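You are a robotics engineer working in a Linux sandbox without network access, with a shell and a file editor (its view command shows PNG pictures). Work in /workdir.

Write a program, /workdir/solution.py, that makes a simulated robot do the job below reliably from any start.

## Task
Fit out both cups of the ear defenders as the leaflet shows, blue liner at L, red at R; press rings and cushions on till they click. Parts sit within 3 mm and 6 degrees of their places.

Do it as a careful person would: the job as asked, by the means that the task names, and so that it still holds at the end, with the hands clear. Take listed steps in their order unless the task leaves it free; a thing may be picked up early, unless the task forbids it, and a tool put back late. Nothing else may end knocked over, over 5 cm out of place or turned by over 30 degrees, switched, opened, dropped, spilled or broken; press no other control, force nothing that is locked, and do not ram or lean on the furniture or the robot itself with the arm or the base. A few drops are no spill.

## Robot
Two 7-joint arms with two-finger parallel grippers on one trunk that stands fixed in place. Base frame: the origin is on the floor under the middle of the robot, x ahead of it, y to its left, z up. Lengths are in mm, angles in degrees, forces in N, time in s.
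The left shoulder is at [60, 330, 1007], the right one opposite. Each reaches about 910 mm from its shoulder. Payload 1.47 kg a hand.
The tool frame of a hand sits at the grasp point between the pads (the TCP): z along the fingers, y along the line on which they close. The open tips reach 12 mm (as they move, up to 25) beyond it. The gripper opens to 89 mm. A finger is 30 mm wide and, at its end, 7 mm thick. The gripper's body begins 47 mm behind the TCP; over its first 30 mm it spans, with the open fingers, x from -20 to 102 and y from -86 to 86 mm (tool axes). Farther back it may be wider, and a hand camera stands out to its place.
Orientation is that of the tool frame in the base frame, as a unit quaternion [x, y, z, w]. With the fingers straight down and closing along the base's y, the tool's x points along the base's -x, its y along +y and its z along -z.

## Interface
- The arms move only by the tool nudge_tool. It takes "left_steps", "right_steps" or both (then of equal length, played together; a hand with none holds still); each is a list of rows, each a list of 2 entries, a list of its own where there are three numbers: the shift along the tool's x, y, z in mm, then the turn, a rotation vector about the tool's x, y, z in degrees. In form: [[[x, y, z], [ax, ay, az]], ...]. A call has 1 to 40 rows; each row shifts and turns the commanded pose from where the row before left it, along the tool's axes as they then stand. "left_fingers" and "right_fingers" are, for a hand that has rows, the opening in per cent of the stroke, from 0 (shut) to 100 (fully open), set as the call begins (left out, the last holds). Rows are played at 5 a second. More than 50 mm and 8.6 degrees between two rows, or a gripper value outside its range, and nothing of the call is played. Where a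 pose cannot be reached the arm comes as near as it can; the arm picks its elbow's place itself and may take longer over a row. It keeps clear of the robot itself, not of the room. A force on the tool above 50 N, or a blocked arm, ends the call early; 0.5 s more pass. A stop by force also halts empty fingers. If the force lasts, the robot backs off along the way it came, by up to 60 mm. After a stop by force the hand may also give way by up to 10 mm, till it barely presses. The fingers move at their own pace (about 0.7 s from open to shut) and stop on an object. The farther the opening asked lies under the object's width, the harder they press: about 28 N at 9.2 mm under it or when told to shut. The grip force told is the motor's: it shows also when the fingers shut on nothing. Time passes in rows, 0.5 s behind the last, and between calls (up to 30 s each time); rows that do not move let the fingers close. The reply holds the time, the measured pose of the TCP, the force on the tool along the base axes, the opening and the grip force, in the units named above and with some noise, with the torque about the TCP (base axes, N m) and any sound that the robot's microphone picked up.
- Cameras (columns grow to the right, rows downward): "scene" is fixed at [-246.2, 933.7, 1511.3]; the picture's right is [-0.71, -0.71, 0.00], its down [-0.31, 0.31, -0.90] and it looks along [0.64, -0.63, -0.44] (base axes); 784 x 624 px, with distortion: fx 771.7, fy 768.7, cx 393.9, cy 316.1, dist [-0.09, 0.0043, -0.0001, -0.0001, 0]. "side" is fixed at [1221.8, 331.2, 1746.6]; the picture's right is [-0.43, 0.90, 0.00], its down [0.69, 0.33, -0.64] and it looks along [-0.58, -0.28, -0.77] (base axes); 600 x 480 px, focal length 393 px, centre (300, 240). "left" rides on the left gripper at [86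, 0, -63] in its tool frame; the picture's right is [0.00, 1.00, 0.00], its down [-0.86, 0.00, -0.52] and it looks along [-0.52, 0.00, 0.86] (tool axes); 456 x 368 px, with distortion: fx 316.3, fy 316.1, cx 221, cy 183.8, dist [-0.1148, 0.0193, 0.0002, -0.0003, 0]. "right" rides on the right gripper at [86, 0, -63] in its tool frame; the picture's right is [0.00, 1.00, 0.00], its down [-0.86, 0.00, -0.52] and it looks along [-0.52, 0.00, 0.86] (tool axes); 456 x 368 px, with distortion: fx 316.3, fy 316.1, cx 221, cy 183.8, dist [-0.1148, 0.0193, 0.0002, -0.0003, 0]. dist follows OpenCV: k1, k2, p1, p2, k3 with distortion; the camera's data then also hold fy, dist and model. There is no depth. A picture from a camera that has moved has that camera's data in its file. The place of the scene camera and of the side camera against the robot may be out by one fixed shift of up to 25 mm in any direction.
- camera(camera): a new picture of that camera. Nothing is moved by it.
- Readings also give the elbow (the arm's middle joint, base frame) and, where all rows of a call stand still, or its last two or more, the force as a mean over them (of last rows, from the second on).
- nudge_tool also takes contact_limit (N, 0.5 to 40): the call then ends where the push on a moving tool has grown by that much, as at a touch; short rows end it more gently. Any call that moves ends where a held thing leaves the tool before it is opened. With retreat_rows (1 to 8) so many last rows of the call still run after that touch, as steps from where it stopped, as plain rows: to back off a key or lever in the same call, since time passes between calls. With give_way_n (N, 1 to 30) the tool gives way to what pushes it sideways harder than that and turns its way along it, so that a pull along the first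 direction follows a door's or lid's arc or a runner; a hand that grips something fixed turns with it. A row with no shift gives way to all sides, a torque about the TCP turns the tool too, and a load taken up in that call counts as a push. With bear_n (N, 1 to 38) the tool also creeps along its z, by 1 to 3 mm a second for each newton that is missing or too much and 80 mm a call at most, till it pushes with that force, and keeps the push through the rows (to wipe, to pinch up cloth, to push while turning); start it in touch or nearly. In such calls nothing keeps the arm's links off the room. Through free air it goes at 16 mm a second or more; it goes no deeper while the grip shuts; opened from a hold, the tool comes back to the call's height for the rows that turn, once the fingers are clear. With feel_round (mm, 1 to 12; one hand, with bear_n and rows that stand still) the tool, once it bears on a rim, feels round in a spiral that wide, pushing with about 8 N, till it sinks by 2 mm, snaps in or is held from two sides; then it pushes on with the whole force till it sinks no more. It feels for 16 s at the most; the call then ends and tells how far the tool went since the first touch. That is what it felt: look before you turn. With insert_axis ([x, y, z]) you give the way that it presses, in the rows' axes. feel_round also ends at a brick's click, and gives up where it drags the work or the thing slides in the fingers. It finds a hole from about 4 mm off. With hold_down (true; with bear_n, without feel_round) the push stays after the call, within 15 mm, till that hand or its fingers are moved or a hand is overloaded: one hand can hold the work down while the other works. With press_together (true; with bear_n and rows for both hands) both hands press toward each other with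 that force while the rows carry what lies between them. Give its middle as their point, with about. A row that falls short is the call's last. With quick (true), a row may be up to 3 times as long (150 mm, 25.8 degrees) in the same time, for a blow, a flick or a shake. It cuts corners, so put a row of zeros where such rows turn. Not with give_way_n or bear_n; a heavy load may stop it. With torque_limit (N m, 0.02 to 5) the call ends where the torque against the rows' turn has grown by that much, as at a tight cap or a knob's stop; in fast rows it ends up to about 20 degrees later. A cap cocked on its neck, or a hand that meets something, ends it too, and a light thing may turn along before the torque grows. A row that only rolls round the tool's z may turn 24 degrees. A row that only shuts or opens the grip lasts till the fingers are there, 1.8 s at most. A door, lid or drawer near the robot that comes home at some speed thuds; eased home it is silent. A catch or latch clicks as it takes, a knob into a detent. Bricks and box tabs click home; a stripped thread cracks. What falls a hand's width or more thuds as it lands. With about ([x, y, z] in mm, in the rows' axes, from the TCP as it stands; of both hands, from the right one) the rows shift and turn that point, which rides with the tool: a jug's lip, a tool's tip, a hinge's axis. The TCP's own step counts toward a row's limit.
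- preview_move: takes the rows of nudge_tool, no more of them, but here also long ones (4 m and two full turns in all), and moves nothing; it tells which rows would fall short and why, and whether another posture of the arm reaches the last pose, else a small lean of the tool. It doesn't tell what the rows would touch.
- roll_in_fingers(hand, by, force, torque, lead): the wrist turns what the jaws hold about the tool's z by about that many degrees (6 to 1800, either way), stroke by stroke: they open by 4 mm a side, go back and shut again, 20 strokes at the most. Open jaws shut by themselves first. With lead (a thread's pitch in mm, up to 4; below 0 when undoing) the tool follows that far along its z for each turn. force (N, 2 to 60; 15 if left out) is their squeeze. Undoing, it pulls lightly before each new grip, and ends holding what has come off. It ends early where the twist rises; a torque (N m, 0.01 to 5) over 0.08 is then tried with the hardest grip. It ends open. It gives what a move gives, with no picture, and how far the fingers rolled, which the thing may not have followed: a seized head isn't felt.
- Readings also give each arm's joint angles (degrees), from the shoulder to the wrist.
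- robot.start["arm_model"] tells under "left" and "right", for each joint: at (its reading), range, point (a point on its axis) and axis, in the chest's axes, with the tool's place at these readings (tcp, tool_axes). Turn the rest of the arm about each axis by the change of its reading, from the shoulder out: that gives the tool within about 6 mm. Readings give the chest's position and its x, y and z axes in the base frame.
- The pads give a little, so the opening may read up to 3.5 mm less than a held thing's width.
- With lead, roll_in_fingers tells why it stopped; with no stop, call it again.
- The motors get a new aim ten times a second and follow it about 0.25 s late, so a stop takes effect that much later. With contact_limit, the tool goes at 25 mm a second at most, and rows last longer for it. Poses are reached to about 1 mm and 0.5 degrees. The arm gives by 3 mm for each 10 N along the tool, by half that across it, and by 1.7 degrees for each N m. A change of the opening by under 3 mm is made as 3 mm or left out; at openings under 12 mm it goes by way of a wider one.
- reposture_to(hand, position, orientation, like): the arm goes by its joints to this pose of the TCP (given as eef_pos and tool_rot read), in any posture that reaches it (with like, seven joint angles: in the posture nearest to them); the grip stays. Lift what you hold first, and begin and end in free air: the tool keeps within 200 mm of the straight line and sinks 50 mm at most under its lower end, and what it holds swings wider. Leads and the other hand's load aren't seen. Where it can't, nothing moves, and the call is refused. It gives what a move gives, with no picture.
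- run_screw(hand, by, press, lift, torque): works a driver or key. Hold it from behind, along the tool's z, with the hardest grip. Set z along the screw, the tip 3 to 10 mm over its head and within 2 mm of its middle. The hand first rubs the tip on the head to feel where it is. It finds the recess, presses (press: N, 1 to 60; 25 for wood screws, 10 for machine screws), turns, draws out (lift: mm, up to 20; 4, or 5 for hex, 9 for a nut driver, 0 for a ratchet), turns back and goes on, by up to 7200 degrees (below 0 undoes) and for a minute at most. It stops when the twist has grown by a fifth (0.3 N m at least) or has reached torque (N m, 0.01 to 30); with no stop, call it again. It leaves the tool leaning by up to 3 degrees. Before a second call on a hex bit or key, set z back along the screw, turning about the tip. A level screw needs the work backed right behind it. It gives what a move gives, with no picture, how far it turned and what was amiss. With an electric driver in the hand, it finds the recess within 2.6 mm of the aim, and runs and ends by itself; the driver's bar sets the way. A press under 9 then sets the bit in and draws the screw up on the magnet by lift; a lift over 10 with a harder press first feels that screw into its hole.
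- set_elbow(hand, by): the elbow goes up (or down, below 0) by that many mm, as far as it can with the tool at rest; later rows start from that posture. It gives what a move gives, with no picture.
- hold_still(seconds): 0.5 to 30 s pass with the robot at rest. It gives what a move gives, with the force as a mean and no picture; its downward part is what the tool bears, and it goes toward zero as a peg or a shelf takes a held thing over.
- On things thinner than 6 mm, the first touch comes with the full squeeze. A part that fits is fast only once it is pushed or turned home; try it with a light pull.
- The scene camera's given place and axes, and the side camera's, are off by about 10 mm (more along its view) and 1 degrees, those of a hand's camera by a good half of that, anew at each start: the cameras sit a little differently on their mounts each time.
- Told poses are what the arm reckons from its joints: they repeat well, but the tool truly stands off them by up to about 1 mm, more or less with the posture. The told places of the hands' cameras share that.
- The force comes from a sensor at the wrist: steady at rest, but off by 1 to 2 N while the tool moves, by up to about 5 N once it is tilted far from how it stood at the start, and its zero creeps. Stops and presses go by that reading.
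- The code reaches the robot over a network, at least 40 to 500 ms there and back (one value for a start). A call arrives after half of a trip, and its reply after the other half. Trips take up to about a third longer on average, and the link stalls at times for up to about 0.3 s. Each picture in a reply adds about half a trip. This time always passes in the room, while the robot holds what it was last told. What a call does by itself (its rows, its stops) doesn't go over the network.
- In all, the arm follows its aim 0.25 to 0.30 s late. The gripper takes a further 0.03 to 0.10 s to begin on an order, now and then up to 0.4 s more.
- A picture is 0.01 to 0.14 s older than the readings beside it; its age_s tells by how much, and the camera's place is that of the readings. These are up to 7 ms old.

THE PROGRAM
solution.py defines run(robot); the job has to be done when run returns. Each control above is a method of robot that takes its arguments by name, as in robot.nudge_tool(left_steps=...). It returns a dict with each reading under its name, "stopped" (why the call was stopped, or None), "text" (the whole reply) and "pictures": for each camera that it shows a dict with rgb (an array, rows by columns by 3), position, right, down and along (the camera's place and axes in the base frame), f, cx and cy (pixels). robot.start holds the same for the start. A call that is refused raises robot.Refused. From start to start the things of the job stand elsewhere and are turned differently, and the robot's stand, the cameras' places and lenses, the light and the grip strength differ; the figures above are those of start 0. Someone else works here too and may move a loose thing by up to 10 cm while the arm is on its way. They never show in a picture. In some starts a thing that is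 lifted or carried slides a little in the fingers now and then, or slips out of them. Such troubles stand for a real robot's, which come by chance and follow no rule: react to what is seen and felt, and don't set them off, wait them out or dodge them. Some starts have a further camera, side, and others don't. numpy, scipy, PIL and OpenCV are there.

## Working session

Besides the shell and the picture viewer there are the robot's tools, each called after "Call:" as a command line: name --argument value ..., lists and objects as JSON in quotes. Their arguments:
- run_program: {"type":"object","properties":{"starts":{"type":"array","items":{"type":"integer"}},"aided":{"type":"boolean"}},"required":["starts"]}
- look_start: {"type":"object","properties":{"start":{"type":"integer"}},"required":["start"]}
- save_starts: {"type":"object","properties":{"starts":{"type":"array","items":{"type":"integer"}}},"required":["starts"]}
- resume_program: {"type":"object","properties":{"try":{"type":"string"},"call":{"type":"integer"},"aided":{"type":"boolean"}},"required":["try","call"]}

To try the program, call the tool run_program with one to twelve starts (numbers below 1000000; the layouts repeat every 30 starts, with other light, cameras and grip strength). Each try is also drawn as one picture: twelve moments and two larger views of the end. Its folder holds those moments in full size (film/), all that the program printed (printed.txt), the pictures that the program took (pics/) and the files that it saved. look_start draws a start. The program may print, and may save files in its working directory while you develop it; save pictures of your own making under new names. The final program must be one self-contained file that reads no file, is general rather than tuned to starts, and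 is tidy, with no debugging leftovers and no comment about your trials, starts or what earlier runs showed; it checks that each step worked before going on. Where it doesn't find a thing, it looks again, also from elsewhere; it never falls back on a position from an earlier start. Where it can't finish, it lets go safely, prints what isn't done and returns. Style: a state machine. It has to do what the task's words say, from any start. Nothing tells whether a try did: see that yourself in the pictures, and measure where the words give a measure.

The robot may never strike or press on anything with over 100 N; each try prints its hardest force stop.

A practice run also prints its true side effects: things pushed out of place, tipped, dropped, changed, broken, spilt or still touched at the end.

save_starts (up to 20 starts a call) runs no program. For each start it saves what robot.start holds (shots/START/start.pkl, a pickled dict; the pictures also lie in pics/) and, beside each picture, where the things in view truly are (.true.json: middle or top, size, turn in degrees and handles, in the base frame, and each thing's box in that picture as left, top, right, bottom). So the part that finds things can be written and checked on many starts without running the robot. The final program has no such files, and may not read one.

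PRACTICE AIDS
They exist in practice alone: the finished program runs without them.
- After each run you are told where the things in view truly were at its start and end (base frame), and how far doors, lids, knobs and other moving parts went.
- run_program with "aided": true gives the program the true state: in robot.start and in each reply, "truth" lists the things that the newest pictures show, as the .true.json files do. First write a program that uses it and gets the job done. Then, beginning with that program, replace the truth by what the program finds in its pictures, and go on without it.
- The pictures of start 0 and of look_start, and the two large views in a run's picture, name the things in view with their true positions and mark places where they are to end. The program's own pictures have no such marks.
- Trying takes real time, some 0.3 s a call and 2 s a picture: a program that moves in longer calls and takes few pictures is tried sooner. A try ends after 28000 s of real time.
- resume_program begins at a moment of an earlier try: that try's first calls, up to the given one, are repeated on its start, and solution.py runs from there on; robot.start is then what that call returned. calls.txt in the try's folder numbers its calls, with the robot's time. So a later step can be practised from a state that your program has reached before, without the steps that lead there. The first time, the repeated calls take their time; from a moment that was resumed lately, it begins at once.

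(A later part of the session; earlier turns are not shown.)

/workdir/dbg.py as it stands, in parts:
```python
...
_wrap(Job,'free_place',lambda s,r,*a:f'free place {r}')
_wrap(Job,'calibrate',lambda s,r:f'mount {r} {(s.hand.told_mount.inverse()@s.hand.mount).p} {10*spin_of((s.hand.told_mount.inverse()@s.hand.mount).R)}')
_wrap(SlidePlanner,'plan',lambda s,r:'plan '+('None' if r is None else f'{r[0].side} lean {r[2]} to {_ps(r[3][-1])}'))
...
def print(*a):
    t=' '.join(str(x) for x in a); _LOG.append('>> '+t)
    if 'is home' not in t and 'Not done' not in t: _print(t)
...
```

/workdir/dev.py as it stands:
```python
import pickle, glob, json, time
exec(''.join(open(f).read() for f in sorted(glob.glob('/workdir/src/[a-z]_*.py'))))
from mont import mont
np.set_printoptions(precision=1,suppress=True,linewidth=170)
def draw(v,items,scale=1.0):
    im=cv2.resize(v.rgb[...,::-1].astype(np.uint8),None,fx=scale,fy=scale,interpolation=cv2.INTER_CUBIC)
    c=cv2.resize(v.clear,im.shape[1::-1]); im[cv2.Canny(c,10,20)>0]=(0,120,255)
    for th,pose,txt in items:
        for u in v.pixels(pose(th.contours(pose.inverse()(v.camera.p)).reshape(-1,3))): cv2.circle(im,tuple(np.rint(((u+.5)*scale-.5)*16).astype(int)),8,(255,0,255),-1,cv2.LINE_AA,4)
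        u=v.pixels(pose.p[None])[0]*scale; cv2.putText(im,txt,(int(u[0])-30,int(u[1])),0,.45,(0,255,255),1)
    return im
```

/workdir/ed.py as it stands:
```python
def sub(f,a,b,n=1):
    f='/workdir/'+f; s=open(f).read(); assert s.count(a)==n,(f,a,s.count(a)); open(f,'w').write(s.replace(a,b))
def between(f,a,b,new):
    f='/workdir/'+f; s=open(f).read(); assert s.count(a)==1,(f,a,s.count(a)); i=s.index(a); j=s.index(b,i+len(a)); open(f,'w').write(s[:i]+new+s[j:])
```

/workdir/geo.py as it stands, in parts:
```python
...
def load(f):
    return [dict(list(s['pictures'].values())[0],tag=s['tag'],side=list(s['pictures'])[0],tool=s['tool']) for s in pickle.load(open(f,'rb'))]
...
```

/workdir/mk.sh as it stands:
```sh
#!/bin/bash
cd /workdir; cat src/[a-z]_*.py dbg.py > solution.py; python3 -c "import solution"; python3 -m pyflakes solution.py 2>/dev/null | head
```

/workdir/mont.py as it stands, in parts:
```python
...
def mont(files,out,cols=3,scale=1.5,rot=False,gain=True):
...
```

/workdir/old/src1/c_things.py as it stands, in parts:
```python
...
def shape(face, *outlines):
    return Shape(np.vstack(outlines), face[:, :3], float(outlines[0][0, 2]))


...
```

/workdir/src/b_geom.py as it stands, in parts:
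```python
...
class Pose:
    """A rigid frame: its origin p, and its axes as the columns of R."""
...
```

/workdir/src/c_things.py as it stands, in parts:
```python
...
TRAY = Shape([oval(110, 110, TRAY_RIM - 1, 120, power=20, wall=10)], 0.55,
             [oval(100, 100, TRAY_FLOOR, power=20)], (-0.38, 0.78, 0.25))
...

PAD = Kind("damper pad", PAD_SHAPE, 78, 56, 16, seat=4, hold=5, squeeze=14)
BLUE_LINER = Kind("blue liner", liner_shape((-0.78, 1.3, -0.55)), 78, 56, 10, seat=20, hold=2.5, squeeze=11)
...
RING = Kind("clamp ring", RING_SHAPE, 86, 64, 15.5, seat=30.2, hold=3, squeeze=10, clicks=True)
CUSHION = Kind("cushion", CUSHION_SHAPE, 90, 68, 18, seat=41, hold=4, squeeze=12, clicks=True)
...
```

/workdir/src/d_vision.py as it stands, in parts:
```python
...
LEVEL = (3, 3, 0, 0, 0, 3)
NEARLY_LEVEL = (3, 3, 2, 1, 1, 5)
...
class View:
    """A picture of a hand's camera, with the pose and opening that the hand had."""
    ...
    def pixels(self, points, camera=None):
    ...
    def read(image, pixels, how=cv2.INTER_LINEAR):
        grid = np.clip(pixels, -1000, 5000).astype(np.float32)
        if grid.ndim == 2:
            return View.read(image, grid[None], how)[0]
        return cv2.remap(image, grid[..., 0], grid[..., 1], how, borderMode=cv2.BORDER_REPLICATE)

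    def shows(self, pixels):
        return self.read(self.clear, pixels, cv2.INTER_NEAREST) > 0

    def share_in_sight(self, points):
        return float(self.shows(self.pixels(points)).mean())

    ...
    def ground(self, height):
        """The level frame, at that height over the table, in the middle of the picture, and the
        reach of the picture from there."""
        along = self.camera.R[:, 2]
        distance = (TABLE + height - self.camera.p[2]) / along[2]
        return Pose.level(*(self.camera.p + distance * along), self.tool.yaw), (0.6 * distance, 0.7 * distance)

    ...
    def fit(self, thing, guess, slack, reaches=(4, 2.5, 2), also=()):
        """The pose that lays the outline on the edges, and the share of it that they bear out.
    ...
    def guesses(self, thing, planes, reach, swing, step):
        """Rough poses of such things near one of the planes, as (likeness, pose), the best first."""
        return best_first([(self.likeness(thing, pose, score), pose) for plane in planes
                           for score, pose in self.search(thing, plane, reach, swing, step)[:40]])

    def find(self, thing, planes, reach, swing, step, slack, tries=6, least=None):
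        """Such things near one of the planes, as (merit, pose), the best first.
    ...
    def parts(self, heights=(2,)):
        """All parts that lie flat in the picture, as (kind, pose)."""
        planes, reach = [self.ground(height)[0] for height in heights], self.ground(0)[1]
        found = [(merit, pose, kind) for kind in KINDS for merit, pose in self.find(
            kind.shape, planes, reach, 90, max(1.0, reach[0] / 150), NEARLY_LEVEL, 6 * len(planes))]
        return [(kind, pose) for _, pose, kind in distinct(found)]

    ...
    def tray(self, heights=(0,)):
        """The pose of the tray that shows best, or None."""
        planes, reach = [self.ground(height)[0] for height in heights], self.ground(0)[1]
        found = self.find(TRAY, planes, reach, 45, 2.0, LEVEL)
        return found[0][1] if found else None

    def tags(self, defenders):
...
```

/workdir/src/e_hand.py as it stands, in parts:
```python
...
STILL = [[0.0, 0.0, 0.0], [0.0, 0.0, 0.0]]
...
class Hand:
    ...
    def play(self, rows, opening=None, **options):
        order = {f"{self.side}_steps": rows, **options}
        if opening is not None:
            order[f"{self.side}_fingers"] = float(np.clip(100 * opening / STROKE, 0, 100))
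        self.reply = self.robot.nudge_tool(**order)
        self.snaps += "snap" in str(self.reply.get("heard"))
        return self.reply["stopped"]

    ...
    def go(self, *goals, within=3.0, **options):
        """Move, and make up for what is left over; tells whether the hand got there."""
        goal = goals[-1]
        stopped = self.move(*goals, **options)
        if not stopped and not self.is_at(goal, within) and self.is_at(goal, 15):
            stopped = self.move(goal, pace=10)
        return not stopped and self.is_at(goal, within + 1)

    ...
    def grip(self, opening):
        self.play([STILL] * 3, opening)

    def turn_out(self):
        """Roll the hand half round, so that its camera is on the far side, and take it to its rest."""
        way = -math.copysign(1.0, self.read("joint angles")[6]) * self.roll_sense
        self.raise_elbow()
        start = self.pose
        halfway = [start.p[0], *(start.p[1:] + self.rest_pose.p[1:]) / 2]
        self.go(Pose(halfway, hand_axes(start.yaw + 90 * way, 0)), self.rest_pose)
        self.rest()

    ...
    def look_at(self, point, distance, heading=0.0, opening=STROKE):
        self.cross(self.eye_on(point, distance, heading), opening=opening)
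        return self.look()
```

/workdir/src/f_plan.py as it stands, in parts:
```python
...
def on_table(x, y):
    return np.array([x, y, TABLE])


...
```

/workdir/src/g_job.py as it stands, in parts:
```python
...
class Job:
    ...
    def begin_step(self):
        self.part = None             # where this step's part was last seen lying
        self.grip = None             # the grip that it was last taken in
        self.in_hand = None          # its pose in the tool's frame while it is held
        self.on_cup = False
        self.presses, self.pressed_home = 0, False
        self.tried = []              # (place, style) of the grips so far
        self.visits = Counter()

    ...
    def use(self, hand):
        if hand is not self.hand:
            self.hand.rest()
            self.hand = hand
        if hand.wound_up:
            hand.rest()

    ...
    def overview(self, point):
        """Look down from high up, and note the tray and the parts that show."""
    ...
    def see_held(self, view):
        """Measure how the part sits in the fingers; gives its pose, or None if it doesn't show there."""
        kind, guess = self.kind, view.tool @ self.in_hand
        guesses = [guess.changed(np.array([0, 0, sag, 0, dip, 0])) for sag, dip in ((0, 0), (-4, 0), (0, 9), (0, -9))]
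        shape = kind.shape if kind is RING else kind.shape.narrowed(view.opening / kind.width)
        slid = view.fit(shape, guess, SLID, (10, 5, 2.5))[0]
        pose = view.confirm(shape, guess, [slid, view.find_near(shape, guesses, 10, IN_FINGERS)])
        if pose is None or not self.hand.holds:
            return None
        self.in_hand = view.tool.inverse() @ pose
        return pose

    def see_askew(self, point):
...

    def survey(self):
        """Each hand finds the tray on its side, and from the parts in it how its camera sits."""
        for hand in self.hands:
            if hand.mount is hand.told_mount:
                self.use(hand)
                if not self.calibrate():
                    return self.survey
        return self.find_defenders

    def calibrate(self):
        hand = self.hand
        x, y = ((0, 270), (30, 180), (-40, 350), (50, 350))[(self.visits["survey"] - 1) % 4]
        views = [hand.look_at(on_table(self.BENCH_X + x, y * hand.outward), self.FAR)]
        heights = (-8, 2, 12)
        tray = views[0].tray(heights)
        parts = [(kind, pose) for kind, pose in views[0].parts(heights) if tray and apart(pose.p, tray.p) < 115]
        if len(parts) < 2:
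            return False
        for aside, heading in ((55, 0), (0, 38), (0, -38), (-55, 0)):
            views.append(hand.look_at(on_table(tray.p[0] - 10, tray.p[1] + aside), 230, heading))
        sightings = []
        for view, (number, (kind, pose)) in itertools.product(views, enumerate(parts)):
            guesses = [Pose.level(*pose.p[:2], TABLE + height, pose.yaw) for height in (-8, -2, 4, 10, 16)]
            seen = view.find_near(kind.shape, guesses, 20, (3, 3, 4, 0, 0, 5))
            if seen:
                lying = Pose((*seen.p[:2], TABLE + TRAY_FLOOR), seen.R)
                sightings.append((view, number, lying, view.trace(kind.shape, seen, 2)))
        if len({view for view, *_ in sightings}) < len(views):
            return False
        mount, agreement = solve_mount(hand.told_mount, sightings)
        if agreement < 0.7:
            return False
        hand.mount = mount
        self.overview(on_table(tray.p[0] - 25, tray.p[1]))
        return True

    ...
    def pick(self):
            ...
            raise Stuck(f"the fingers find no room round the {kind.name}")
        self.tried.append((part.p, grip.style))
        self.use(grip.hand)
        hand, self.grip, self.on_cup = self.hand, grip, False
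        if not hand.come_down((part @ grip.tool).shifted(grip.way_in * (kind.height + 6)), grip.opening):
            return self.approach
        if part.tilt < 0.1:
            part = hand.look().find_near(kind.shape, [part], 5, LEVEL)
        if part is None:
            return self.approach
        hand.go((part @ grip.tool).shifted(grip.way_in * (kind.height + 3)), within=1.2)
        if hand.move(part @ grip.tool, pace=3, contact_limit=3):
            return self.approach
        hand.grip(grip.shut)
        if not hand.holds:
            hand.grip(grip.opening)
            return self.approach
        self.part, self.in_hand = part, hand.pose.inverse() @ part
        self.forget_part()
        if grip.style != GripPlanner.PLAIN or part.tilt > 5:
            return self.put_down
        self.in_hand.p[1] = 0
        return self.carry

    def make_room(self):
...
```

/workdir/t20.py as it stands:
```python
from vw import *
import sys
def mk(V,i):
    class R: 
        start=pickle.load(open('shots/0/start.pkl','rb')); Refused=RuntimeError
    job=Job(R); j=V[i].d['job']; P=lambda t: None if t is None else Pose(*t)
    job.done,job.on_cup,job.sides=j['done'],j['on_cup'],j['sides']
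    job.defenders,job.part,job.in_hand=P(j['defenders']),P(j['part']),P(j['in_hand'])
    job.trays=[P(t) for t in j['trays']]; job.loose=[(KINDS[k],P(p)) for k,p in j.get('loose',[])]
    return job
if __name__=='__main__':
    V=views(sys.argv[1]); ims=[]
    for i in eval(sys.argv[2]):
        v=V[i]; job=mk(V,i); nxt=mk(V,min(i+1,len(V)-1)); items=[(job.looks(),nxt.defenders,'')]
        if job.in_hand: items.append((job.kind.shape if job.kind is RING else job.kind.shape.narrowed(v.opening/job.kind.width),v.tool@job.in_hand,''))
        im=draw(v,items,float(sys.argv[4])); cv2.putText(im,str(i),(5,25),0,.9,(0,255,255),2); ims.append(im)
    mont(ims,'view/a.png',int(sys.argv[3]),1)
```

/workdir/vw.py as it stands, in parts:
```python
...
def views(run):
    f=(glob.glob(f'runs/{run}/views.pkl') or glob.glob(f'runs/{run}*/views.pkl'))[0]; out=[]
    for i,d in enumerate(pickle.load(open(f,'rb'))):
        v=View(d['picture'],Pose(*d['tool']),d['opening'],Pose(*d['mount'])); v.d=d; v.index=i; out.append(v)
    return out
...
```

```bash
cd /workdir && mkdir -p old/v13 && cp src/* old/v13/ 2>/dev/null; python3 - <<'E'
from ed import *
sub('src/d_vision.py','''        found = self.find(TRAY, planes, reach, 45, 2.0, LEVEL)
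        return found[0][1] if found else None
''','''        found = [pose for score, pose in self.guesses(TRAY, planes, reach, 45, 2.0) if score > TRAY.least]
        return self.fit(TRAY, found[0], LEVEL)[0] if found else None
''')
between('src/g_job.py','    def survey(self):','        views = [hand.look_at(on_table(self.BENCH_X + x','''    def survey(self):
        """Each hand in turn finds the tray on its side, and from the parts in it how its camera sits."""
        if len(self.trays) >= len(self.hands):
            return self.find_defenders
        self.use(self.hands[len(self.trays)])
        tray = self.calibrate()
        if tray:
            self.overview(on_table(tray.p[0] - 25, tray.p[1]))
        return self.survey

    def calibrate(self):
        """Measure the camera's mount over a tray; gives that tray's rough pose, or None if it didn't work."""
        hand = self.hand
        x, y = ((0, 270), (30, 180), (-40, 350), (50, 350))[(self.visits["survey"] - 1 - len(self.trays)) % 4]
''')
sub('src/g_job.py','''        if len(parts) < 2:
            return False''','''        if len(parts) < 2:
            return None''')
sub('src/g_job.py','''< len(views):
            return False''','''< len(views):
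            return None''')
sub('src/g_job.py','''            return False
        hand.mount = mount
        self.overview(on_table(tray.p[0] - 25, tray.p[1]))
        return True
''','''            return None
        hand.mount = mount
        return tray
''')
sub('src/g_job.py','''        if part is None:
            return self.approach
        hand.go(''','''        if part is None:
            return self.search_part
        hand.go(''')
sub('src/g_job.py','''        hand.grip(grip.shut)
        if not hand.holds:''','''        hand.take_hold(grip.shut)
        if not hand.holds:''')
sub('src/g_job.py','''        self.in_hand.p[1] = 0
        return self.carry''','''        self.in_hand.p[1] = 0
        self.tried.pop()
        return self.carry''')
sub('src/g_job.py','# (place, style) of the grips so far','# (place, style) of the grips that led nowhere')
sub('src/e_hand.py','''    def turn_out(self):''','''    def take_hold(self, opening):
        """Shut the fingers to that opening, and ease them for as long as they chatter on what they hold."""
        for ease in (0, 3.5, 7):
            self.grip(opening + ease)
            width, force = self.opening, self.read("grasp_force")
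            self.play([STILL])
            if abs(self.opening - width) < 0.6 and abs(self.read("grasp_force") - force) < 2:
                break

    def turn_out(self):''')
sub('src/c_things.py','seat=4, hold=5, squeeze=14','seat=4, hold=3.5, squeeze=12')
sub('dbg.py',"f'mount {r} ","f'mount {bool(r)} ")
E
cat > t28.py <<'E'
from t20 import *
runs=[r.split('/')[1] for r in sorted(glob.glob('runs/01[79]_*')+glob.glob('runs/020_*')) if glob.glob(r+'/views.pkl')]
for run in runs:
    D=pickle.load(open(f'runs/{run}/views.pkl','rb')); o=[]
    for i in (0,6):
        d=D[i]; v=View(d['picture'],Pose(*d['tool']),d['opening'],Pose(*d['mount']))
        planes,reach=[v.ground(h)[0] for h in (-8,2,12)],v.ground(0)[1]
        o.append(round(v.guesses(TRAY,planes,reach,45,2.0)[0][0],2))
    print(run[-3:],o,end='; ')
E
timeout 300 python3 t28.py
```

```text
104 [0.81, 0.8]; 105 [0.95, 0.8]; t42 [0.95, 0.84]; t43 [0.64, 0.82]; t44 [0.76, 0.73]; t45 [0.9, 0.86]; t46 [0.96, 0.84]; t47 [0.93, 0.88]; t48 [0.8, 0.66]; t49 [0.89, 0.81]; t50 [0.87, 0.78]; t51 [0.88, 0.81]; t52 [0.96, 0.84]; t53 [0.92, 0.85]; t54 [0.85, 0.75]; t55 [0.95, 0.74]; t56 [0.83, 0.87]; t57 [0.79, 0.75]; 
```

```bash
cd /workdir && sed -i 's/abs(self.opening - width) < 0.6/abs(self.opening - width) < 1/' src/e_hand.py && ./mk.sh && python3 -c "import solution"
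```

```text
(no output)
```

Call:
run_program --starts '[50,53,58,59,60,61,62,63]'

```text
start 50: the program ran to its end; ended at 476 s after 259 calls; force stops 0; side effects: none; picture: runs/022_start50/film.png
truly, at the start (base frame, mm): ear defenders middle [695.0, -49.0, 768.0], turned 14.0 degrees; damper pad middle [702.0, 305.0, 762.0], turned -89.0 degrees; cup liner middle [593.0, 217.0, 759.0], turned -96.0 degrees; damper pad middle [697.0, 212.0, 762.0], turned -96.0 degrees; cup liner middle [598.0, 311.0, 759.0], turned -90.0 degrees; clamp ring middle [692.0, -251.0, 762.0], turned -82.0 degrees; ear cushion middle [586.0, -260.0, 763.0], turned -87.0 degrees; clamp ring middle [700.0, -347.0, 762.0], turned -87.0 degrees; ear cushion middle [594.0, -356.0, 763.0], turned -83.0 degrees; foam tray middle [647.0, 261.0, 755.0], turned -93.0 degrees; cushion tray middle [643.0, -304.0, 755.0], turned -85.0 degrees
truly, at the end (base frame, mm): ear defenders middle [626.0, -16.0, 768.0], turned -91.0 degrees; damper pad middle [679.0, -83.0, 762.0], turned -90.0 degrees; cup liner middle [680.0, 49.0, 775.0], turned -92.0 degrees; damper pad middle [680.0, 49.0, 762.0], turned -91.0 degrees; cup liner middle [679.0, -82.0, 775.0], turned -91.0 degrees; clamp ring middle [680.0, 49.0, 788.0], turned -91.0 degrees; ear cushion middle [680.0, 49.0, 800.0], turned -91.0 degrees; clamp ring middle [679.0, -83.0, 788.0], turned -91.0 degrees; ear cushion middle [594.0, -356.0, 763.0], turned -83.0 degrees; cushion tray middle [643.0, -304.0, 755.0], turned -85.0 degrees; foam tray middle [647.0, 261.0, 755.0], turned -93.0 degrees; leaflet middle [882.0, -420.0, 883.0], turned -90.0 degrees; case lid middle [854.0, 322.0, 769.0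], turned to -0.0 degrees (shut 0.0, open 170.0); spare case middle [854.0, 322.0, 759.0], turned -83.0 degrees; case lid middle [853.0, 242.0, 769.0], turned to -0.0 degrees (shut 0.0, open 170.0); spare case middle [853.0, 242.0, 759.0], turned -96.0 degrees
truly, parts that move: case lid turns from 0 (shut) to 170 (open) degrees: -0 at the start, -0 to -0 on the way, -0 at the end; case lid turns from 0 (shut) to 170 (open) degrees: -0 at the start, -0 to -0 on the way, -0 at the end; case lid turns from 0 (shut) to 170 (open) degrees: -0 at the start, -0 to -0 on the way, -0 at the end; case lid turns from 0 (shut) to 170 (open) degrees: -0 at the start, -0 to -0 on the way, -0 at the end; case lid turns from 0 (shut) to 170 (open) degrees: -0 at the start, -0 to -0 on the way, -0 at the end; case lid turns from 0 (shut) to 170 (open) degrees: -0 at the start, -0 to -0 on the way, -0 at the end
Stopped: the fingers find no room round the cushion.

start 53: the program ran to its end; ended at 489 s after 256 calls; force stops 0; side effects: none; picture: runs/022_start53/film.png
truly, at the start (base frame, mm): ear defenders middle [656.0, 5.0, 768.0], turned -81.0 degrees; damper pad middle [668.0, 304.0, 762.0], turned -90.0 degrees; cup liner middle [558.0, 217.0, 759.0], turned -97.0 degrees; damper pad middle [662.0, 210.0, 762.0], turned -97.0 degrees; cup liner middle [564.0, 311.0, 759.0], turned -91.0 degrees; clamp ring middle [661.0, -225.0, 762.0], turned -87.0 degrees; ear cushion middle [555.0, -225.0, 763.0], turned -92.0 degrees; clamp ring middle [661.0, -321.0, 762.0], turned -92.0 degrees; ear cushion middle [555.0, -321.0, 763.0], turned -88.0 degrees; foam tray middle [613.0, 260.0, 755.0], turned -94.0 degrees; cushion tray middle [608.0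, -273.0, 755.0], turned -90.0 degrees; case lid middle [803.0, 242.0, 769.0], turned to -0.0 degrees (shut 0.0, open 170.0); spare case middle [803.0, 242.0, 759.0], turned -96.0 degrees
truly, at the end (base frame, mm): ear defenders middle [666.0, 6.0, 768.0], turned -80.0 degrees; damper pad middle [730.0, -50.0, 762.0], turned -80.0 degrees; cup liner middle [707.0, 80.0, 775.0], turned -80.0 degrees; damper pad middle [707.0, 80.0, 762.0], turned -80.0 degrees; cup liner middle [729.0, -50.0, 775.0], turned -80.0 degrees; clamp ring middle [707.0, 80.0, 788.0], turned -80.0 degrees; ear cushion middle [707.0, 80.0, 800.0], turned -79.0 degrees; clamp ring middle [730.0, -50.0, 788.0], turned -79.0 degrees; ear cushion middle [730.0, -50.0, 800.0], turned -80.0 degrees; cushion tray middle [608.0, -273.0, 755.0], turned -90.0 degrees; foam tray middle [613.0, 260.0, 755.0], turned -94.0 degrees; leaflet middle [832.0, -420.0, 883.0], turned -90.0 degrees; case lid middle [804.0, 322.0, 769.0], turned to -0.0 degrees (shut 0.0, open 170.0); spare case middle [804.0, 322.0, 759.0], turned -83.0 degrees; case lid middle [803.0, 242.0, 769.0], turned to -0.0 degrees (shut 0.0, open 170.0); spare case middle [803.0, 242.0, 759.0], turned -96.0 degrees
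truly, parts that move: case lid turns from 0 (shut) to 170 (open) degrees: -0 at the start, -0 to -0 on the way, -0 at the end; case lid turns from 0 (shut) to 170 (open) degrees: -0 at the start, -0 to -0 on the way, -0 at the end; case lid turns from 0 (shut) to 170 (open) degrees: -0 at the start, -0 to -0 on the way, -0 at the end; case lid turns from 0 (shut) to 170 (open) degrees: -0 at the start, -0 to -0 on the way, -0 at the end; case lid turns from 0 (shut) to 170 (open) degrees: -0 at the start, -0 to -0 on the way, -0 at the end; case lid turns from 0 (shut) to 170 (open) degrees: -0 at the start, -0 to -0 on the way, -0 at the end; case lid turns from 0 (shut) to 170 (open) degrees: -0 at the start, -0 to -0 on the way, -0 at the end
Both cups are fitted out.

start 58: the program ran to its end; ended at 354 s after 190 calls; force stops 0; side effects: none; picture: runs/022_start58/film.png
truly, at the start (base frame, mm): ear defenders middle [680.0, 55.0, 768.0], turned 173.0 degrees; damper pad middle [702.0, 365.0, 762.0], turned -80.0 degrees; cup liner middle [610.0, 260.0, 759.0], turned -87.0 degrees; damper pad middle [713.0, 272.0, 762.0], turned -87.0 degrees; cup liner middle [599.0, 353.0, 759.0], turned -81.0 degrees; clamp ring middle [701.0, -187.0, 762.0], turned -90.0 degrees; ear cushion middle [595.0, -182.0, 763.0], turned -95.0 degrees; clamp ring middle [696.0, -283.0, 762.0], turned -95.0 degrees; ear cushion middle [590.0, -278.0, 763.0], turned -91.0 degrees; foam tray middle [656.0, 312.0, 755.0], turned -84.0 degrees
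truly, at the end (base frame, mm): ear defenders middle [630.0, 34.0, 768.0], turned -89.0 degrees; damper pad middle [684.0, -31.0, 762.0], turned -89.0 degrees; cup liner middle [682.0, 102.0, 775.0], turned -89.0 degrees; damper pad middle [682.0, 101.0, 762.0], turned -89.0 degrees; cup liner middle [684.0, -30.0, 775.0], turned -87.0 degrees; clamp ring middle [682.0, 102.0, 788.0], turned -89.0 degrees; ear cushion middle [595.0, -182.0, 763.0], turned -95.0 degrees; clamp ring middle [696.0, -283.0, 762.0], turned -95.0 degrees; ear cushion middle [590.0, -278.0, 763.0], turned -91.0 degrees; foam tray middle [656.0, 312.0, 755.0], turned -84.0 degrees; cushion tray middle [645.0, -233.0, 755.0], turned -93.0 degrees; leaflet middle [882.0, -370.0, 883.0], turned -90.0 degrees; case lid middle [854.0, 372.0, 769.0], turned to -0.0 degrees (shut 0.0, open 170.0); spare case middle [854.0, 372.0, 759.0], turned -83.0 degrees; case lid middle [853.0, 292.0, 769.0], turned to -0.0 degrees (shut 0.0, open 170.0); spare case middle [853.0, 292.0, 759.0], turned -96.0 degrees
truly, parts that move: case lid turns from 0 (shut) to 170 (open) degrees: -0 at the start, -0 to -0 on the way, -0 at the end; case lid turns from 0 (shut) to 170 (open) degrees: -0 at the start, -0 to -0 on the way, -0 at the end; case lid turns from 0 (shut) to 170 (open) degrees: -0 at the start, -0 to -0 on the way, -0 at the end; case lid turns from 0 (shut) to 170 (open) degrees: -0 at the start, -0 to -0 on the way, -0 at the end; case lid turns from 0 (shut) to 170 (open) degrees: -0 at the start, -0 to -0 on the way, -0 at the end
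Stopped: the fingers find no room round the clamp ring.

start 59: the program ran to its end; ended at 330 s after 176 calls; force stops 0; side effects: none; picture: runs/022_start59/film.png
truly, at the start (base frame, mm): ear defenders middle [583.0, -66.0, 768.0], turned -88.0 degrees; damper pad middle [654.0, 219.0, 762.0], turned -90.0 degrees; cup liner middle [544.0, 133.0, 759.0], turned -97.0 degrees; damper pad middle [648.0, 125.0, 762.0], turned -97.0 degrees; cup liner middle [551.0, 226.0, 759.0], turned -91.0 degrees; clamp ring middle [659.0, -299.0, 762.0], turned -88.0 degrees; ear cushion middle [553.0, -298.0, 763.0], turned -93.0 degrees; clamp ring middle [658.0, -395.0, 762.0], turned -93.0 degrees; ear cushion middle [552.0, -394.0, 763.0], turned -89.0 degrees; foam tray middle [599.0, 176.0, 755.0], turned -94.0 degrees; cushion tray middle [606.0, -346.0, 755.0], turned -91.0 degrees; case lid middle [803.0, 192.0, 769.0], turned to -0.0 degrees (shut 0.0, open 170.0); spare case middle [803.0, 192.0, 759.0], turned -96.0 degrees
truly, at the end (base frame, mm): ear defenders middle [586.0, -65.0, 768.0], turned -88.0 degrees; damper pad middle [643.0, -129.0, 762.0], turned -88.0 degrees; cup liner middle [637.0, 4.0, 775.0], turned -87.0 degrees; damper pad middle [637.0, 3.0, 762.0], turned -88.0 degrees; cup liner middle [642.0, -129.0, 775.0], turned -87.0 degrees; clamp ring middle [637.0, 3.0, 788.0], turned -86.0 degrees; ear cushion middle [553.0, -298.0, 763.0], turned -93.0 degrees; clamp ring middle [658.0, -395.0, 762.0], turned -93.0 degrees; ear cushion middle [552.0, -394.0, 763.0], turned -89.0 degrees; cushion tray middle [606.0, -346.0, 755.0], turned -91.0 degrees; leaflet middle [832.0, -470.0, 883.0], turned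 -90.0 degrees; foam tray middle [599.0, 176.0, 755.0], turned -94.0 degrees; jar lid middle [855.0, -198.0, 859.0], turned -160.0 degrees; case lid middle [803.0, 192.0, 769.0], turned to -0.0 degrees (shut 0.0, open 170.0); case lid middle [857.0, 268.0, 769.0], turned to -0.0 degrees (shut 0.0, open 170.0); spare zip bag middle [827.0, 503.0, 751.0]
truly, parts that move: case lid turns from 0 (shut) to 170 (open) degrees: -0 at the start, -0 to -0 on the way, -0 at the end; case lid turns from 0 (shut) to 170 (open) degrees: -0 at the start, -0 to -0 on the way, -0 at the end; case lid turns from 0 (shut) to 170 (open) degrees: -0 at the start, -0 to -0 on the way, -0 at the end; case lid turns from 0 (shut) to 170 (open) degrees: -0 at the start, -0 to -0 on the way, -0 at the end; case lid turns from 0 (shut) to 170 (open) degrees: -0 at the start, -0 to -0 on the way, -0 at the end
Stopped: the fingers find no room round the clamp ring.

start 60: the program ran to its end; ended at 719 s after 314 calls; force stops 0; side effects: none; picture: runs/022_start60/film.png
truly, at the start (base frame, mm): ear defenders middle [758.0, -75.0, 768.0], turned -82.0 degrees; damper pad middle [773.0, 234.0, 762.0], turned -97.0 degrees; cup liner middle [652.0, 163.0, 759.0], turned -104.0 degrees; damper pad middle [754.0, 142.0, 762.0], turned -104.0 degrees; cup liner middle [671.0, 255.0, 759.0], turned -98.0 degrees; clamp ring middle [751.0, -317.0, 762.0], turned -87.0 degrees; ear cushion middle [645.0, -317.0, 763.0], turned -92.0 degrees; clamp ring middle [751.0, -413.0, 762.0], turned -92.0 degrees; ear cushion middle [645.0, -413.0, 763.0], turned -88.0 degrees; ceiling light switch middle [279.0, -798.0, 1302.0], turned to -6.0 degrees (shut -6.0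, open 6.0)
truly, at the end (base frame, mm): ear defenders middle [672.0, -23.0, 768.0], turned -103.0 degrees; damper pad middle [710.0, -100.0, 762.0], turned -103.0 degrees; cup liner middle [738.0, 29.0, 775.0], turned -103.0 degrees; damper pad middle [738.0, 30.0, 762.0], turned -102.0 degrees; cup liner middle [710.0, -99.0, 775.0], turned -104.0 degrees; clamp ring middle [738.0, 30.0, 788.0], turned -102.0 degrees; ear cushion middle [738.0, 30.0, 800.0], turned -101.0 degrees; clamp ring middle [710.0, -99.0, 788.0], turned -103.0 degrees; ear cushion middle [710.0, -99.0, 800.0], turned -103.0 degrees; cushion tray middle [698.0, -365.0, 755.0], turned -90.0 degrees; foam tray middle [712.0, 198.0, 755.0], turned -101.0 degrees; leaflet middle [932.0, -470.0, 883.0], turned -90.0 degrees; case lid middle [904.0, 272.0, 769.0], turned to -0.0 degrees (shut 0.0, open 170.0); spare case middle [904.0, 272.0, 759.0], turned -83.0 degrees; case lid middle [903.0, 192.0, 769.0], turned to -0.0 degrees (shut 0.0, open 170.0); spare case middle [903.0, 192.0, 759.0], turned -96.0 degrees
truly, parts that move: ceiling light switch turns from -6 (shut) to 6 (open) degrees: -6 at the start, -6 to -6 on the way, -6 at the end; case lid turns from 0 (shut) to 170 (open) degrees: -0 at the start, -0 to -0 on the way, -0 at the end; case lid turns from 0 (shut) to 170 (open) degrees: -0 at the start, -0 to -0 on the way, -0 at the end; case lid turns from 0 (shut) to 170 (open) degrees: -0 at the start, -0 to -0 on the way, -0 at the end; case lid turns from 0 (shut) to 170 (open) degrees: -0 at the start, -0 to -0 on the way, -0 at the end; case lid turns from 0 (shut) to 170 (open) degrees: -0 at the start, -0 to -0 on the way, -0 at the end; case lid turns from 0 (shut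) to 170 (open) degrees: -0 at the start, -0 to -0 on the way, -0 at the end
Both cups are fitted out.

start 61: the program ran to its end; ended at 752 s after 371 calls; force stops 0; side effects: none; picture: runs/022_start61/film.png
truly, at the start (base frame, mm): ear defenders middle [712.0, 12.0, 768.0], turned -82.0 degrees; damper pad middle [734.0, 320.0, 762.0], turned -84.0 degrees; cup liner middle [634.0, 222.0, 759.0], turned -91.0 degrees; damper pad middle [738.0, 226.0, 762.0], turned -91.0 degrees; cup liner middle [630.0, 316.0, 759.0], turned -85.0 degrees; clamp ring middle [706.0, -205.0, 762.0], turned -90.0 degrees; ear cushion middle [600.0, -199.0, 763.0], turned -95.0 degrees; clamp ring middle [700.0, -300.0, 762.0], turned -95.0 degrees; ear cushion middle [595.0, -295.0, 763.0], turned -91.0 degrees; foam tray middle [684.0, 271.0, 755.0], turned -88.0 degrees
truly, at the end (base frame, mm): ear defenders middle [628.0, -27.0, 768.0], turned -88.0 degrees; damper pad middle [685.0, -90.0, 762.0], turned -88.0 degrees; cup liner middle [679.0, 42.0, 775.0], turned -88.0 degrees; damper pad middle [679.0, 42.0, 762.0], turned -87.0 degrees; cup liner middle [685.0, -90.0, 775.0], turned -89.0 degrees; clamp ring middle [679.0, 41.0, 788.0], turned -87.0 degrees; ear cushion middle [600.0, -199.0, 763.0], turned -95.0 degrees; clamp ring middle [700.0, -300.0, 762.0], turned -95.0 degrees; ear cushion middle [595.0, -295.0, 763.0], turned -91.0 degrees; foam tray middle [684.0, 271.0, 755.0], turned -88.0 degrees; cushion tray middle [650.0, -250.0, 755.0], turned -93.0 degrees; leaflet middle [882.0, -370.0, 883.0], turned -90.0 degrees; case lid middle [854.0, 372.0, 769.0], turned to -0.0 degrees (shut 0.0, open 170.0); spare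 case middle [854.0, 372.0, 759.0], turned -83.0 degrees; case lid middle [853.0, 292.0, 769.0], turned to -0.0 degrees (shut 0.0, open 170.0); spare case middle [853.0, 292.0, 759.0], turned -96.0 degrees
truly, parts that move: case lid turns from 0 (shut) to 170 (open) degrees: -0 at the start, -0 to -0 on the way, -0 at the end; case lid turns from 0 (shut) to 170 (open) degrees: -0 at the start, -0 to -0 on the way, -0 at the end; case lid turns from 0 (shut) to 170 (open) degrees: -0 at the start, -0 to -0 on the way, -0 at the end; case lid turns from 0 (shut) to 170 (open) degrees: -0 at the start, -0 to -0 on the way, -0 at the end; case lid turns from 0 (shut) to 170 (open) degrees: -0 at the start, -0 to -0 on the way, -0 at the end; case lid turns from 0 (shut) to 170 (open) degrees: -0 at the start, -0 to -0 on the way, -0 at the end; case lid turns from 0 (shut) to 170 (open) degrees: -0 at the start, -0 to -0 on the way, -0 at the end
Stopped: the fingers find no room round the clamp ring.

start 62: the program ran to its end; ended at 501 s after 266 calls; force stops 0; side effects: none; picture: runs/022_start62/film.png
truly, at the start (base frame, mm): ear defenders middle [690.0, 40.0, 768.0], turned -97.0 degrees; damper pad middle [762.0, 339.0, 762.0], turned -81.0 degrees; cup liner middle [666.0, 238.0, 759.0], turned -88.0 degrees; damper pad middle [770.0, 246.0, 762.0], turned -88.0 degrees; cup liner middle [659.0, 331.0, 759.0], turned -82.0 degrees; clamp ring middle [745.0, -183.0, 762.0], turned -81.0 degrees; ear cushion middle [640.0, -194.0, 763.0], turned -86.0 degrees; clamp ring middle [756.0, -278.0, 762.0], turned -86.0 degrees; ear cushion middle [651.0, -290.0, 763.0], turned -82.0 degrees; cushion tray middle [698.0, -236.0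, 755.0], turned -84.0 degrees
truly, at the end (base frame, mm): ear defenders middle [660.0, 3.0, 768.0], turned -93.0 degrees; damper pad middle [711.0, -65.0, 762.0], turned -93.0 degrees; cup liner middle [716.0, 67.0, 775.0], turned -94.0 degrees; damper pad middle [717.0, 67.0, 762.0], turned -92.0 degrees; cup liner middle [711.0, -66.0, 775.0], turned -92.0 degrees; clamp ring middle [717.0, 67.0, 788.0], turned -93.0 degrees; ear cushion middle [717.0, 67.0, 800.0], turned -92.0 degrees; clamp ring middle [711.0, -65.0, 788.0], turned -93.0 degrees; ear cushion middle [711.0, -65.0, 800.0], turned -93.0 degrees; foam tray middle [714.0, 288.0, 755.0], turned -85.0 degrees; cushion tray middle [698.0, -236.0, 755.0], turned -84.0 degrees; leaflet middle [932.0, -370.0, 883.0], turned -90.0 degrees; case lid middle [904.0, 372.0, 769.0], turned to -0.0 degrees (shut 0.0, open 170.0); spare case middle [904.0, 372.0, 759.0], turned -83.0 degrees; case lid middle [903.0, 292.0, 769.0], turned to -0.0 degrees (shut 0.0, open 170.0); spare case middle [903.0, 292.0, 759.0], turned -96.0 degrees
truly, parts that move: case lid turns from 0 (shut) to 170 (open) degrees: -0 at the start, -0 to -0 on the way, -0 at the end; case lid turns from 0 (shut) to 170 (open) degrees: -0 at the start, -0 to -0 on the way, -0 at the end; case lid turns from 0 (shut) to 170 (open) degrees: -0 at the start, -0 to -0 on the way, -0 at the end; case lid turns from 0 (shut) to 170 (open) degrees: -0 at the start, -0 to -0 on the way, -0 at the end; case lid turns from 0 (shut) to 170 (open) degrees: -0 at the start, -0 to -0 on the way, -0 at the end
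Both cups are fitted out.

start 63: the program ran to its end; ended at 489 s after 254 calls; force stops 0; side effects: none; picture: runs/022_start63/film.png
truly, at the start (base frame, mm): ear defenders middle [611.0, -94.0, 768.0], turned -104.0 degrees; damper pad middle [657.0, 253.0, 762.0], turned -83.0 degrees; cup liner middle [558.0, 154.0, 759.0], turned -90.0 degrees; damper pad middle [662.0, 159.0, 762.0], turned -90.0 degrees; cup liner middle [553.0, 248.0, 759.0], turned -84.0 degrees; clamp ring middle [638.0, -321.0, 762.0], turned -87.0 degrees; ear cushion middle [532.0, -321.0, 763.0], turned -92.0 degrees; clamp ring middle [638.0, -417.0, 762.0], turned -92.0 degrees; ear cushion middle [532.0, -417.0, 763.0], turned -88.0 degrees; foam tray middle [608.0, 204.0, 755.0], turned -87.0 degrees; cushion tray middle [585.0, -369.0, 755.0], turned -90.0 degrees
truly, at the end (base frame, mm): ear defenders middle [617.0, -89.0, 768.0], turned -103.0 degrees; damper pad middle [654.0, -165.0, 762.0], turned -103.0 degrees; cup liner middle [684.0, -36.0, 775.0], turned -104.0 degrees; damper pad middle [685.0, -37.0, 762.0], turned -103.0 degrees; cup liner middle [655.0, -165.0, 775.0], turned -103.0 degrees; clamp ring middle [685.0, -37.0, 788.0], turned -103.0 degrees; ear cushion middle [685.0, -37.0, 800.0], turned -103.0 degrees; clamp ring middle [655.0, -165.0, 788.0], turned -104.0 degrees; ear cushion middle [655.0, -165.0, 800.0], turned -104.0 degrees; cushion tray middle [585.0, -369.0, 755.0], turned -90.0 degrees; foam tray middle [608.0, 204.0, 755.0], turned -87.0 degrees; leaflet middle [832.0, -470.0, 883.0], turned -90.0 degrees; case lid middle [804.0, 272.0, 769.0], turned to -0.0 degrees (shut 0.0, open 170.0);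 spare case middle [804.0, 272.0, 759.0], turned -83.0 degrees; jar lid middle [855.0, -198.0, 859.0], turned -160.0 degrees; case lid middle [803.0, 192.0, 769.0], turned to -0.0 degrees (shut 0.0, open 170.0)
truly, parts that move: case lid turns from 0 (shut) to 170 (open) degrees: -0 at the start, -0 to -0 on the way, -0 at the end; case lid turns from 0 (shut) to 170 (open) degrees: -0 at the start, -0 to -0 on the way, -0 at the end; case lid turns from 0 (shut) to 170 (open) degrees: -0 at the start, -0 to -0 on the way, -0 at the end; case lid turns from 0 (shut) to 170 (open) degrees: -0 at the start, -0 to -0 on the way, -0 at the end
Both cups are fitted out.
```

```bash
cd /workdir && for s in 58 59 50 61; do echo "#### $s"; grep -E '##|==|picture|>>' runs/022_start$s/log.txt | tail -22 | cut -c1-170; done
```

```text
#### 58
## conf same 1.00 1.00
>> The clamp ring is home at L.
== 5 choose_part
== 5 search_part
  picture 48
## stock cus[ 595 -182] cus[ 695 -285] cus[ 590 -278] trays [ 646 -233] [655 313]
  picture 49
  picture 50
## askew 0.99 [681.9 102.2 786.2] y1 t1
== 5 size_up
== 5 pick
== 5 make_room
## plan None
== 5 pick
== 5 make_room
## plan None
== 5 pick
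== 5 make_room
## plan None
== 5 pick
>> Stopped: the fingers find no room round the clamp ring.
>> Not done: clamp ring at R, cushion at L, cushion at R
#### 59
## conf same 1.00 1.00
>> The clamp ring is home at L.
== 5 choose_part
== 5 search_part
  picture 45
## stock cus[ 657 -398] cus[ 554 -297] cus[ 553 -394] trays [ 606 -346] [599 177]
  picture 46
  picture 47
## askew 0.99 [637.5   2.5 785.7] y4 t0
== 5 size_up
== 5 pick
== 5 make_room
## plan None
== 5 pick
== 5 make_room
## plan None
== 5 pick
== 5 make_room
## plan None
== 5 pick
>> Stopped: the fingers find no room round the clamp ring.
>> Not done: clamp ring at R, cushion at L, cushion at R
#### 50
== 7 put_down
## free place [692.4 210.5 754. ]
== 7 recover
== 7 search_part
  picture 63
## stock  trays [ 644 -306] [648 261]
  picture 64
  picture 65
## askew 0.82 [681.6  49.  797.7] y-1 t1
== 7 size_up
== 7 pick
== 7 make_room
## plan None
== 7 pick
== 7 make_room
## plan None
== 7 pick
== 7 make_room
## plan None
== 7 pick
>> Stopped: the fingers find no room round the cushion.
>> Not done: cushion at R
#### 61
## askew 0.53 [618.1 355.5 780.7] y81 t65
  picture 103
  picture 104
## askew 0.60 [521.  442.9 767.6] y46 t70
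  picture 105
  picture 106
## askew 0.58 [712.6 368.6 770.1] y2 t74
  picture 107
## stock cus[ 600 -199] cus[ 700 -303] cus[ 595 -295] trays [684 271] [ 650 -249]
  picture 108
  picture 109
## askew 0.95 [679.4  41.3 786.2] y3 t0
== 5 size_up
== 5 pick
== 5 make_room
## plan None
== 5 pick
== 5 make_room
## plan None
== 5 pick
>> Stopped: the fingers find no room round the clamp ring.
>> Not done: clamp ring at R, cushion at L, cushion at R
```

```bash
cd /workdir && for s in 58 59 61; do echo "#### $s"; grep -E '## stock|picture' runs/022_start$s/log.txt | grep -B1 stock | grep -v '^--' | paste - - | sed -E 's/(blu|red|dam)\[[^]]*\] //g; s/ +/ /g' | cut -c1-130 | head -16; done; python3 - <<'E'
from vw import *
ims=[]
for r,ids in (('022_start58',(11,48)),('022_start59',(11,45)),('022_start61',(11,107))):
    V=views(r)
    ims+=[V[i].rgb[...,::-1].astype(np.uint8) for i in ids]
mont(ims,'view/a.png',3,1)
E
```

```text
#### 58
 picture 5	## stock trays [655 313]
 picture 11	## stock cus[ 595 -182] cla[ 696 -283] cus[ 590 -278] cla[ 701 -187] trays [ 646 -233] [655 313]
 picture 12	## stock cla[ 702 -186] cus[ 597 -179] cla[ 696 -283] cus[ 590 -278] trays [ 646 -233] [655 313]
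 picture 14	## stock cla[ 699 -186] cus[ 591 -186] cla[ 696 -283] cus[ 590 -278] trays [ 646 -233] [655 313]
 picture 16	## stock cla[ 699 -186] cus[ 591 -186] cla[ 696 -283] cus[ 590 -278] trays [ 646 -233] [655 313]
 picture 23	## stock cla[ 699 -186] cus[ 591 -186] cla[ 696 -283] cus[ 590 -278] trays [ 646 -233] [655 313]
 picture 29	## stock cla[ 699 -186] cus[ 591 -186] cla[ 696 -283] cus[ 590 -278] trays [ 646 -233] [655 313]
 picture 35	## stock cla[ 699 -186] cus[ 591 -186] cla[ 696 -283] cus[ 590 -278] trays [ 646 -233] [655 313]
 picture 42	## stock cla[ 701 -187] cus[ 595 -182] cus[ 695 -285] cus[ 590 -278] trays [ 646 -233] [655 313]
 picture 48	## stock cus[ 595 -182] cus[ 695 -285] cus[ 590 -278] trays [ 646 -233] [655 313]
#### 59
 picture 5	## stock trays [599 177]
 picture 11	## stock cla[ 660 -300] cus[ 553 -394] cus[ 554 -298] cla[ 659 -396] trays [ 606 -346] [599 177]
 picture 12	## stock cla[ 660 -300] cus[ 553 -394] cus[ 554 -298] cla[ 659 -396] trays [ 606 -346] [599 177]
 picture 14	## stock cla[ 660 -300] cus[ 553 -394] cus[ 554 -298] cla[ 659 -396] trays [ 606 -346] [599 177]
 picture 20	## stock cla[ 660 -300] cus[ 553 -394] cus[ 554 -298] cla[ 659 -396] trays [ 606 -346] [599 177]
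 picture 26	## stock cla[ 660 -300] cus[ 553 -394] cus[ 554 -298] cla[ 659 -396] trays [ 606 -346] [599 177]
 picture 32	## stock cla[ 660 -300] cus[ 553 -394] cus[ 554 -298] cla[ 659 -396] trays [ 606 -346] [599 177]
 picture 39	## stock cla[ 660 -299] cus[ 657 -398] cus[ 554 -297] cus[ 553 -394] trays [ 606 -346] [599 177]
 picture 45	## stock cus[ 657 -398] cus[ 554 -297] cus[ 553 -394] trays [ 606 -346] [599 177]
#### 61
 picture 5	## stock trays [684 271]
 picture 11	## stock cla[ 705 -204] cla[ 701 -300] cus[ 600 -199] cus[ 595 -295] trays [ 650 -249] [684 271]
 picture 12	## stock cla[ 706 -204] cla[ 701 -300] cus[ 600 -199] cus[ 595 -295] trays [ 650 -249] [684 271]
 picture 14	## stock cla[ 706 -205] cla[ 701 -300] cus[ 600 -199] cus[ 595 -295] trays [ 650 -249] [684 271]
 picture 16	## stock cla[ 706 -205] cla[ 701 -300] cus[ 600 -199] cus[ 595 -295] trays [ 650 -249] [684 271]
 picture 22	## stock cla[ 706 -205] cla[ 701 -300] cus[ 600 -199] cus[ 595 -295] trays [ 650 -249] [684 271]
 picture 28	## stock cla[ 706 -205] cla[ 701 -300] cus[ 600 -199] cus[ 595 -295] trays [ 650 -249] [684 271]
 picture 34	## stock cla[ 706 -205] cla[ 701 -300] cus[ 600 -199] cus[ 595 -295] trays [ 650 -249] [684 271]
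 picture 41	## stock cla[ 706 -204] cus[ 700 -303] cus[ 600 -199] cus[ 595 -295] trays [ 650 -249] [684 271]
 picture 47	## stock cus[ 700 -303] cus[ 600 -199] cus[ 595 -295] trays [684 271] [ 650 -249]
 picture 50	## stock cus[ 700 -303] cus[ 600 -199] cus[ 595 -295] trays [684 271] [ 650 -249]
 picture 54	## stock cus[ 600 -199] cus[ 700 -303] cus[ 595 -295] trays [684 271] [ 650 -249]
 picture 55	## stock cus[ 600 -199] cus[ 700 -303] cus[ 595 -295] trays [684 271] [ 650 -249]
 picture 64	## stock cus[ 600 -199] cus[ 700 -303] cus[ 595 -295] trays [684 271] [ 650 -249]
 picture 67	## stock cus[ 600 -199] cus[ 700 -303] cus[ 595 -295] trays [684 271] [ 650 -249]
 picture 70	## stock cus[ 600 -199] cus[ 700 -303] cus[ 595 -295] trays [684 271] [ 650 -249]
```

View /workdir/view/a.png

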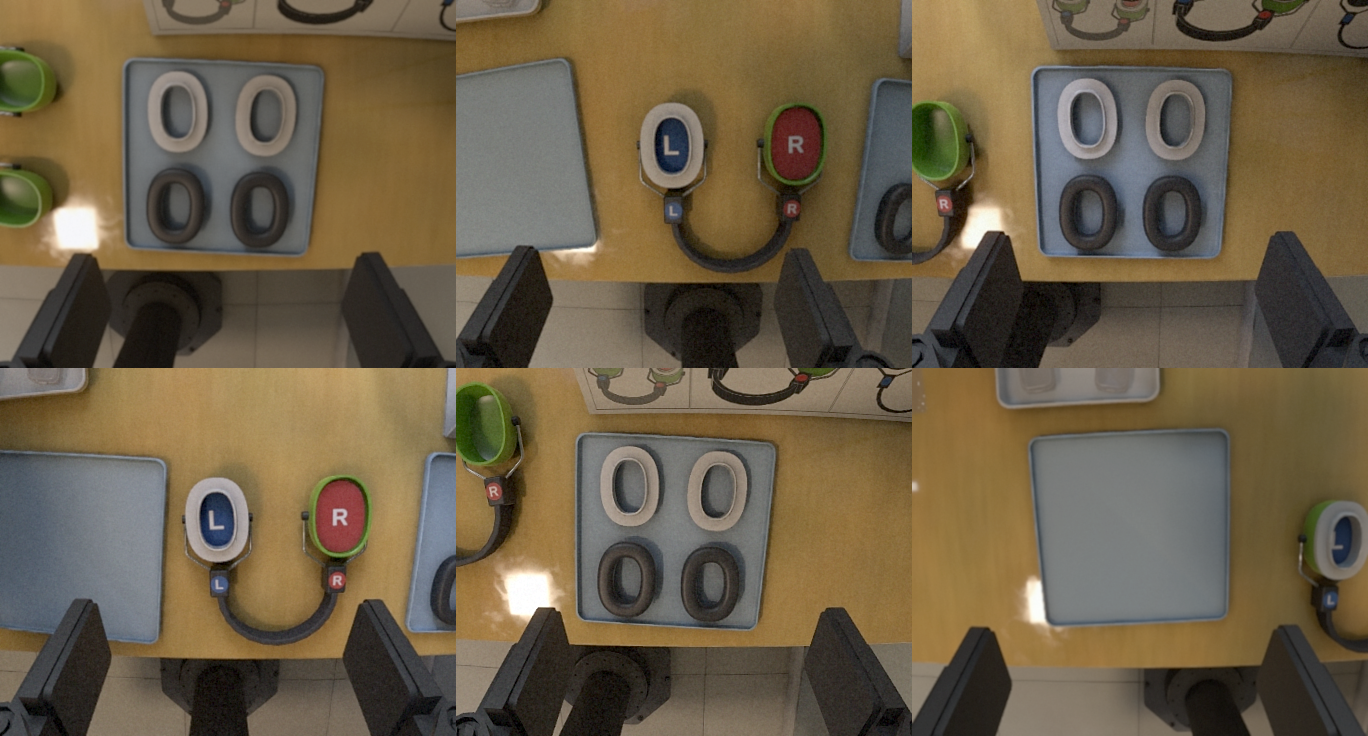

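```bash
cd /workdir && python3 - <<'E'
from vw import *
np.set_printoptions(precision=2)
ims=[]
for r,i in (('022_start58',42),('022_start59',39),('022_start61',41)):
    v=views(r)[i]
    P=v.parts()
    ims.append(draw(v,[(k.shape,p,k.name) for k,p in P]))
    planes,reach=[v.ground(2)[0]],v.ground(0)[1]
    for kind in (RING,CUSHION):
        for m,p in v.find(kind.shape,planes,reach,90,1.0,NEARLY_LEVEL,6):
            pix=v.pixels(p(kind.shape.face)); t=v.read(v.tints,pix)[v.shows(pix)]
            print(r,kind.name,round(m,2),p.p.round(),np.median(t,axis=0),v.share_in_sight(p(kind.outline)))
mont(ims,'view/a.png',3,1)
E
grep -E '##|==|picture|>>|STOP' runs/022_start50/log.txt | sed -n '/== 7 choose/,$p' | head -32| cut -c1-170
```

```text
022_start58 clamp ring 0.83 [ 701. -187.  754.] [-0.21  0.63  0.44] 1.0
022_start58 clamp ring 0.37 [ 697. -282.  755.] [-0.21  0.58 -0.18] 0.8333333333333334
022_start58 cushion 0.41 [ 595. -182.  754.] [-0.18  0.59 -0.95] 0.5833333333333334
022_start58 cushion 0.39 [ 695. -285.  749.] [-0.21  0.58 -0.19] 0.8055555555555556
022_start59 clamp ring 1.0 [ 660. -299.  754.] [-0.21  0.63  0.4 ] 1.0
022_start59 cushion 0.55 [ 657. -398.  745.] [-0.18  0.54 -0.47] 0.75
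022_start59 cushion 0.5 [ 554. -297.  753.] [-0.17  0.62 -1.08] 0.5833333333333334
022_start61 clamp ring 0.91 [ 706. -204.  754.] [-0.19  0.6   0.41] 1.0
022_start61 clamp ring 0.57 [ 701. -300.  754.] [-0.22  0.59 -0.11] 0.7777777777777778
022_start61 cushion 0.62 [ 700. -303.  745.] [-0.22  0.57 -0.11] 0.7777777777777778
022_start61 cushion 0.32 [ 600. -199.  754.] [-0.18  0.59 -0.96] 0.5833333333333334
== 7 choose_part
== 7 search_part
  picture 60
## stock  trays [ 644 -306] [648 261]
  picture 61
  picture 62
## askew 0.92 [687.6  45.6 797.1] y2 t1
== 7 size_up
== 7 pick
## grip left ('sides', -30, 28, -7) cost 30.1 open 76 shut 51 of [687.5  45.6 791.6] y1.6 t0.8
== 7 put_down
## free place [692.4 210.5 754. ]
  456 l n5   [715.6  36.4 816.2] y-28 l20 op50.8 g0.1 F[0 1 1] j[22 45  2 80  2 36 -6] e237 STOP in row 4 (left hand): the held thing left the tool; the commanded p 
== 7 recover
== 7 search_part
  picture 63
## stock  trays [ 644 -306] [648 261]
  picture 64
  picture 65
## askew 0.82 [681.6  49.  797.7] y-1 t1
== 7 size_up
== 7 pick
== 7 make_room
## plan None
== 7 pick
== 7 make_room
## plan None
== 7 pick
== 7 make_room
## plan None
== 7 pick
>> Stopped: the fingers find no room round the cushion.
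```

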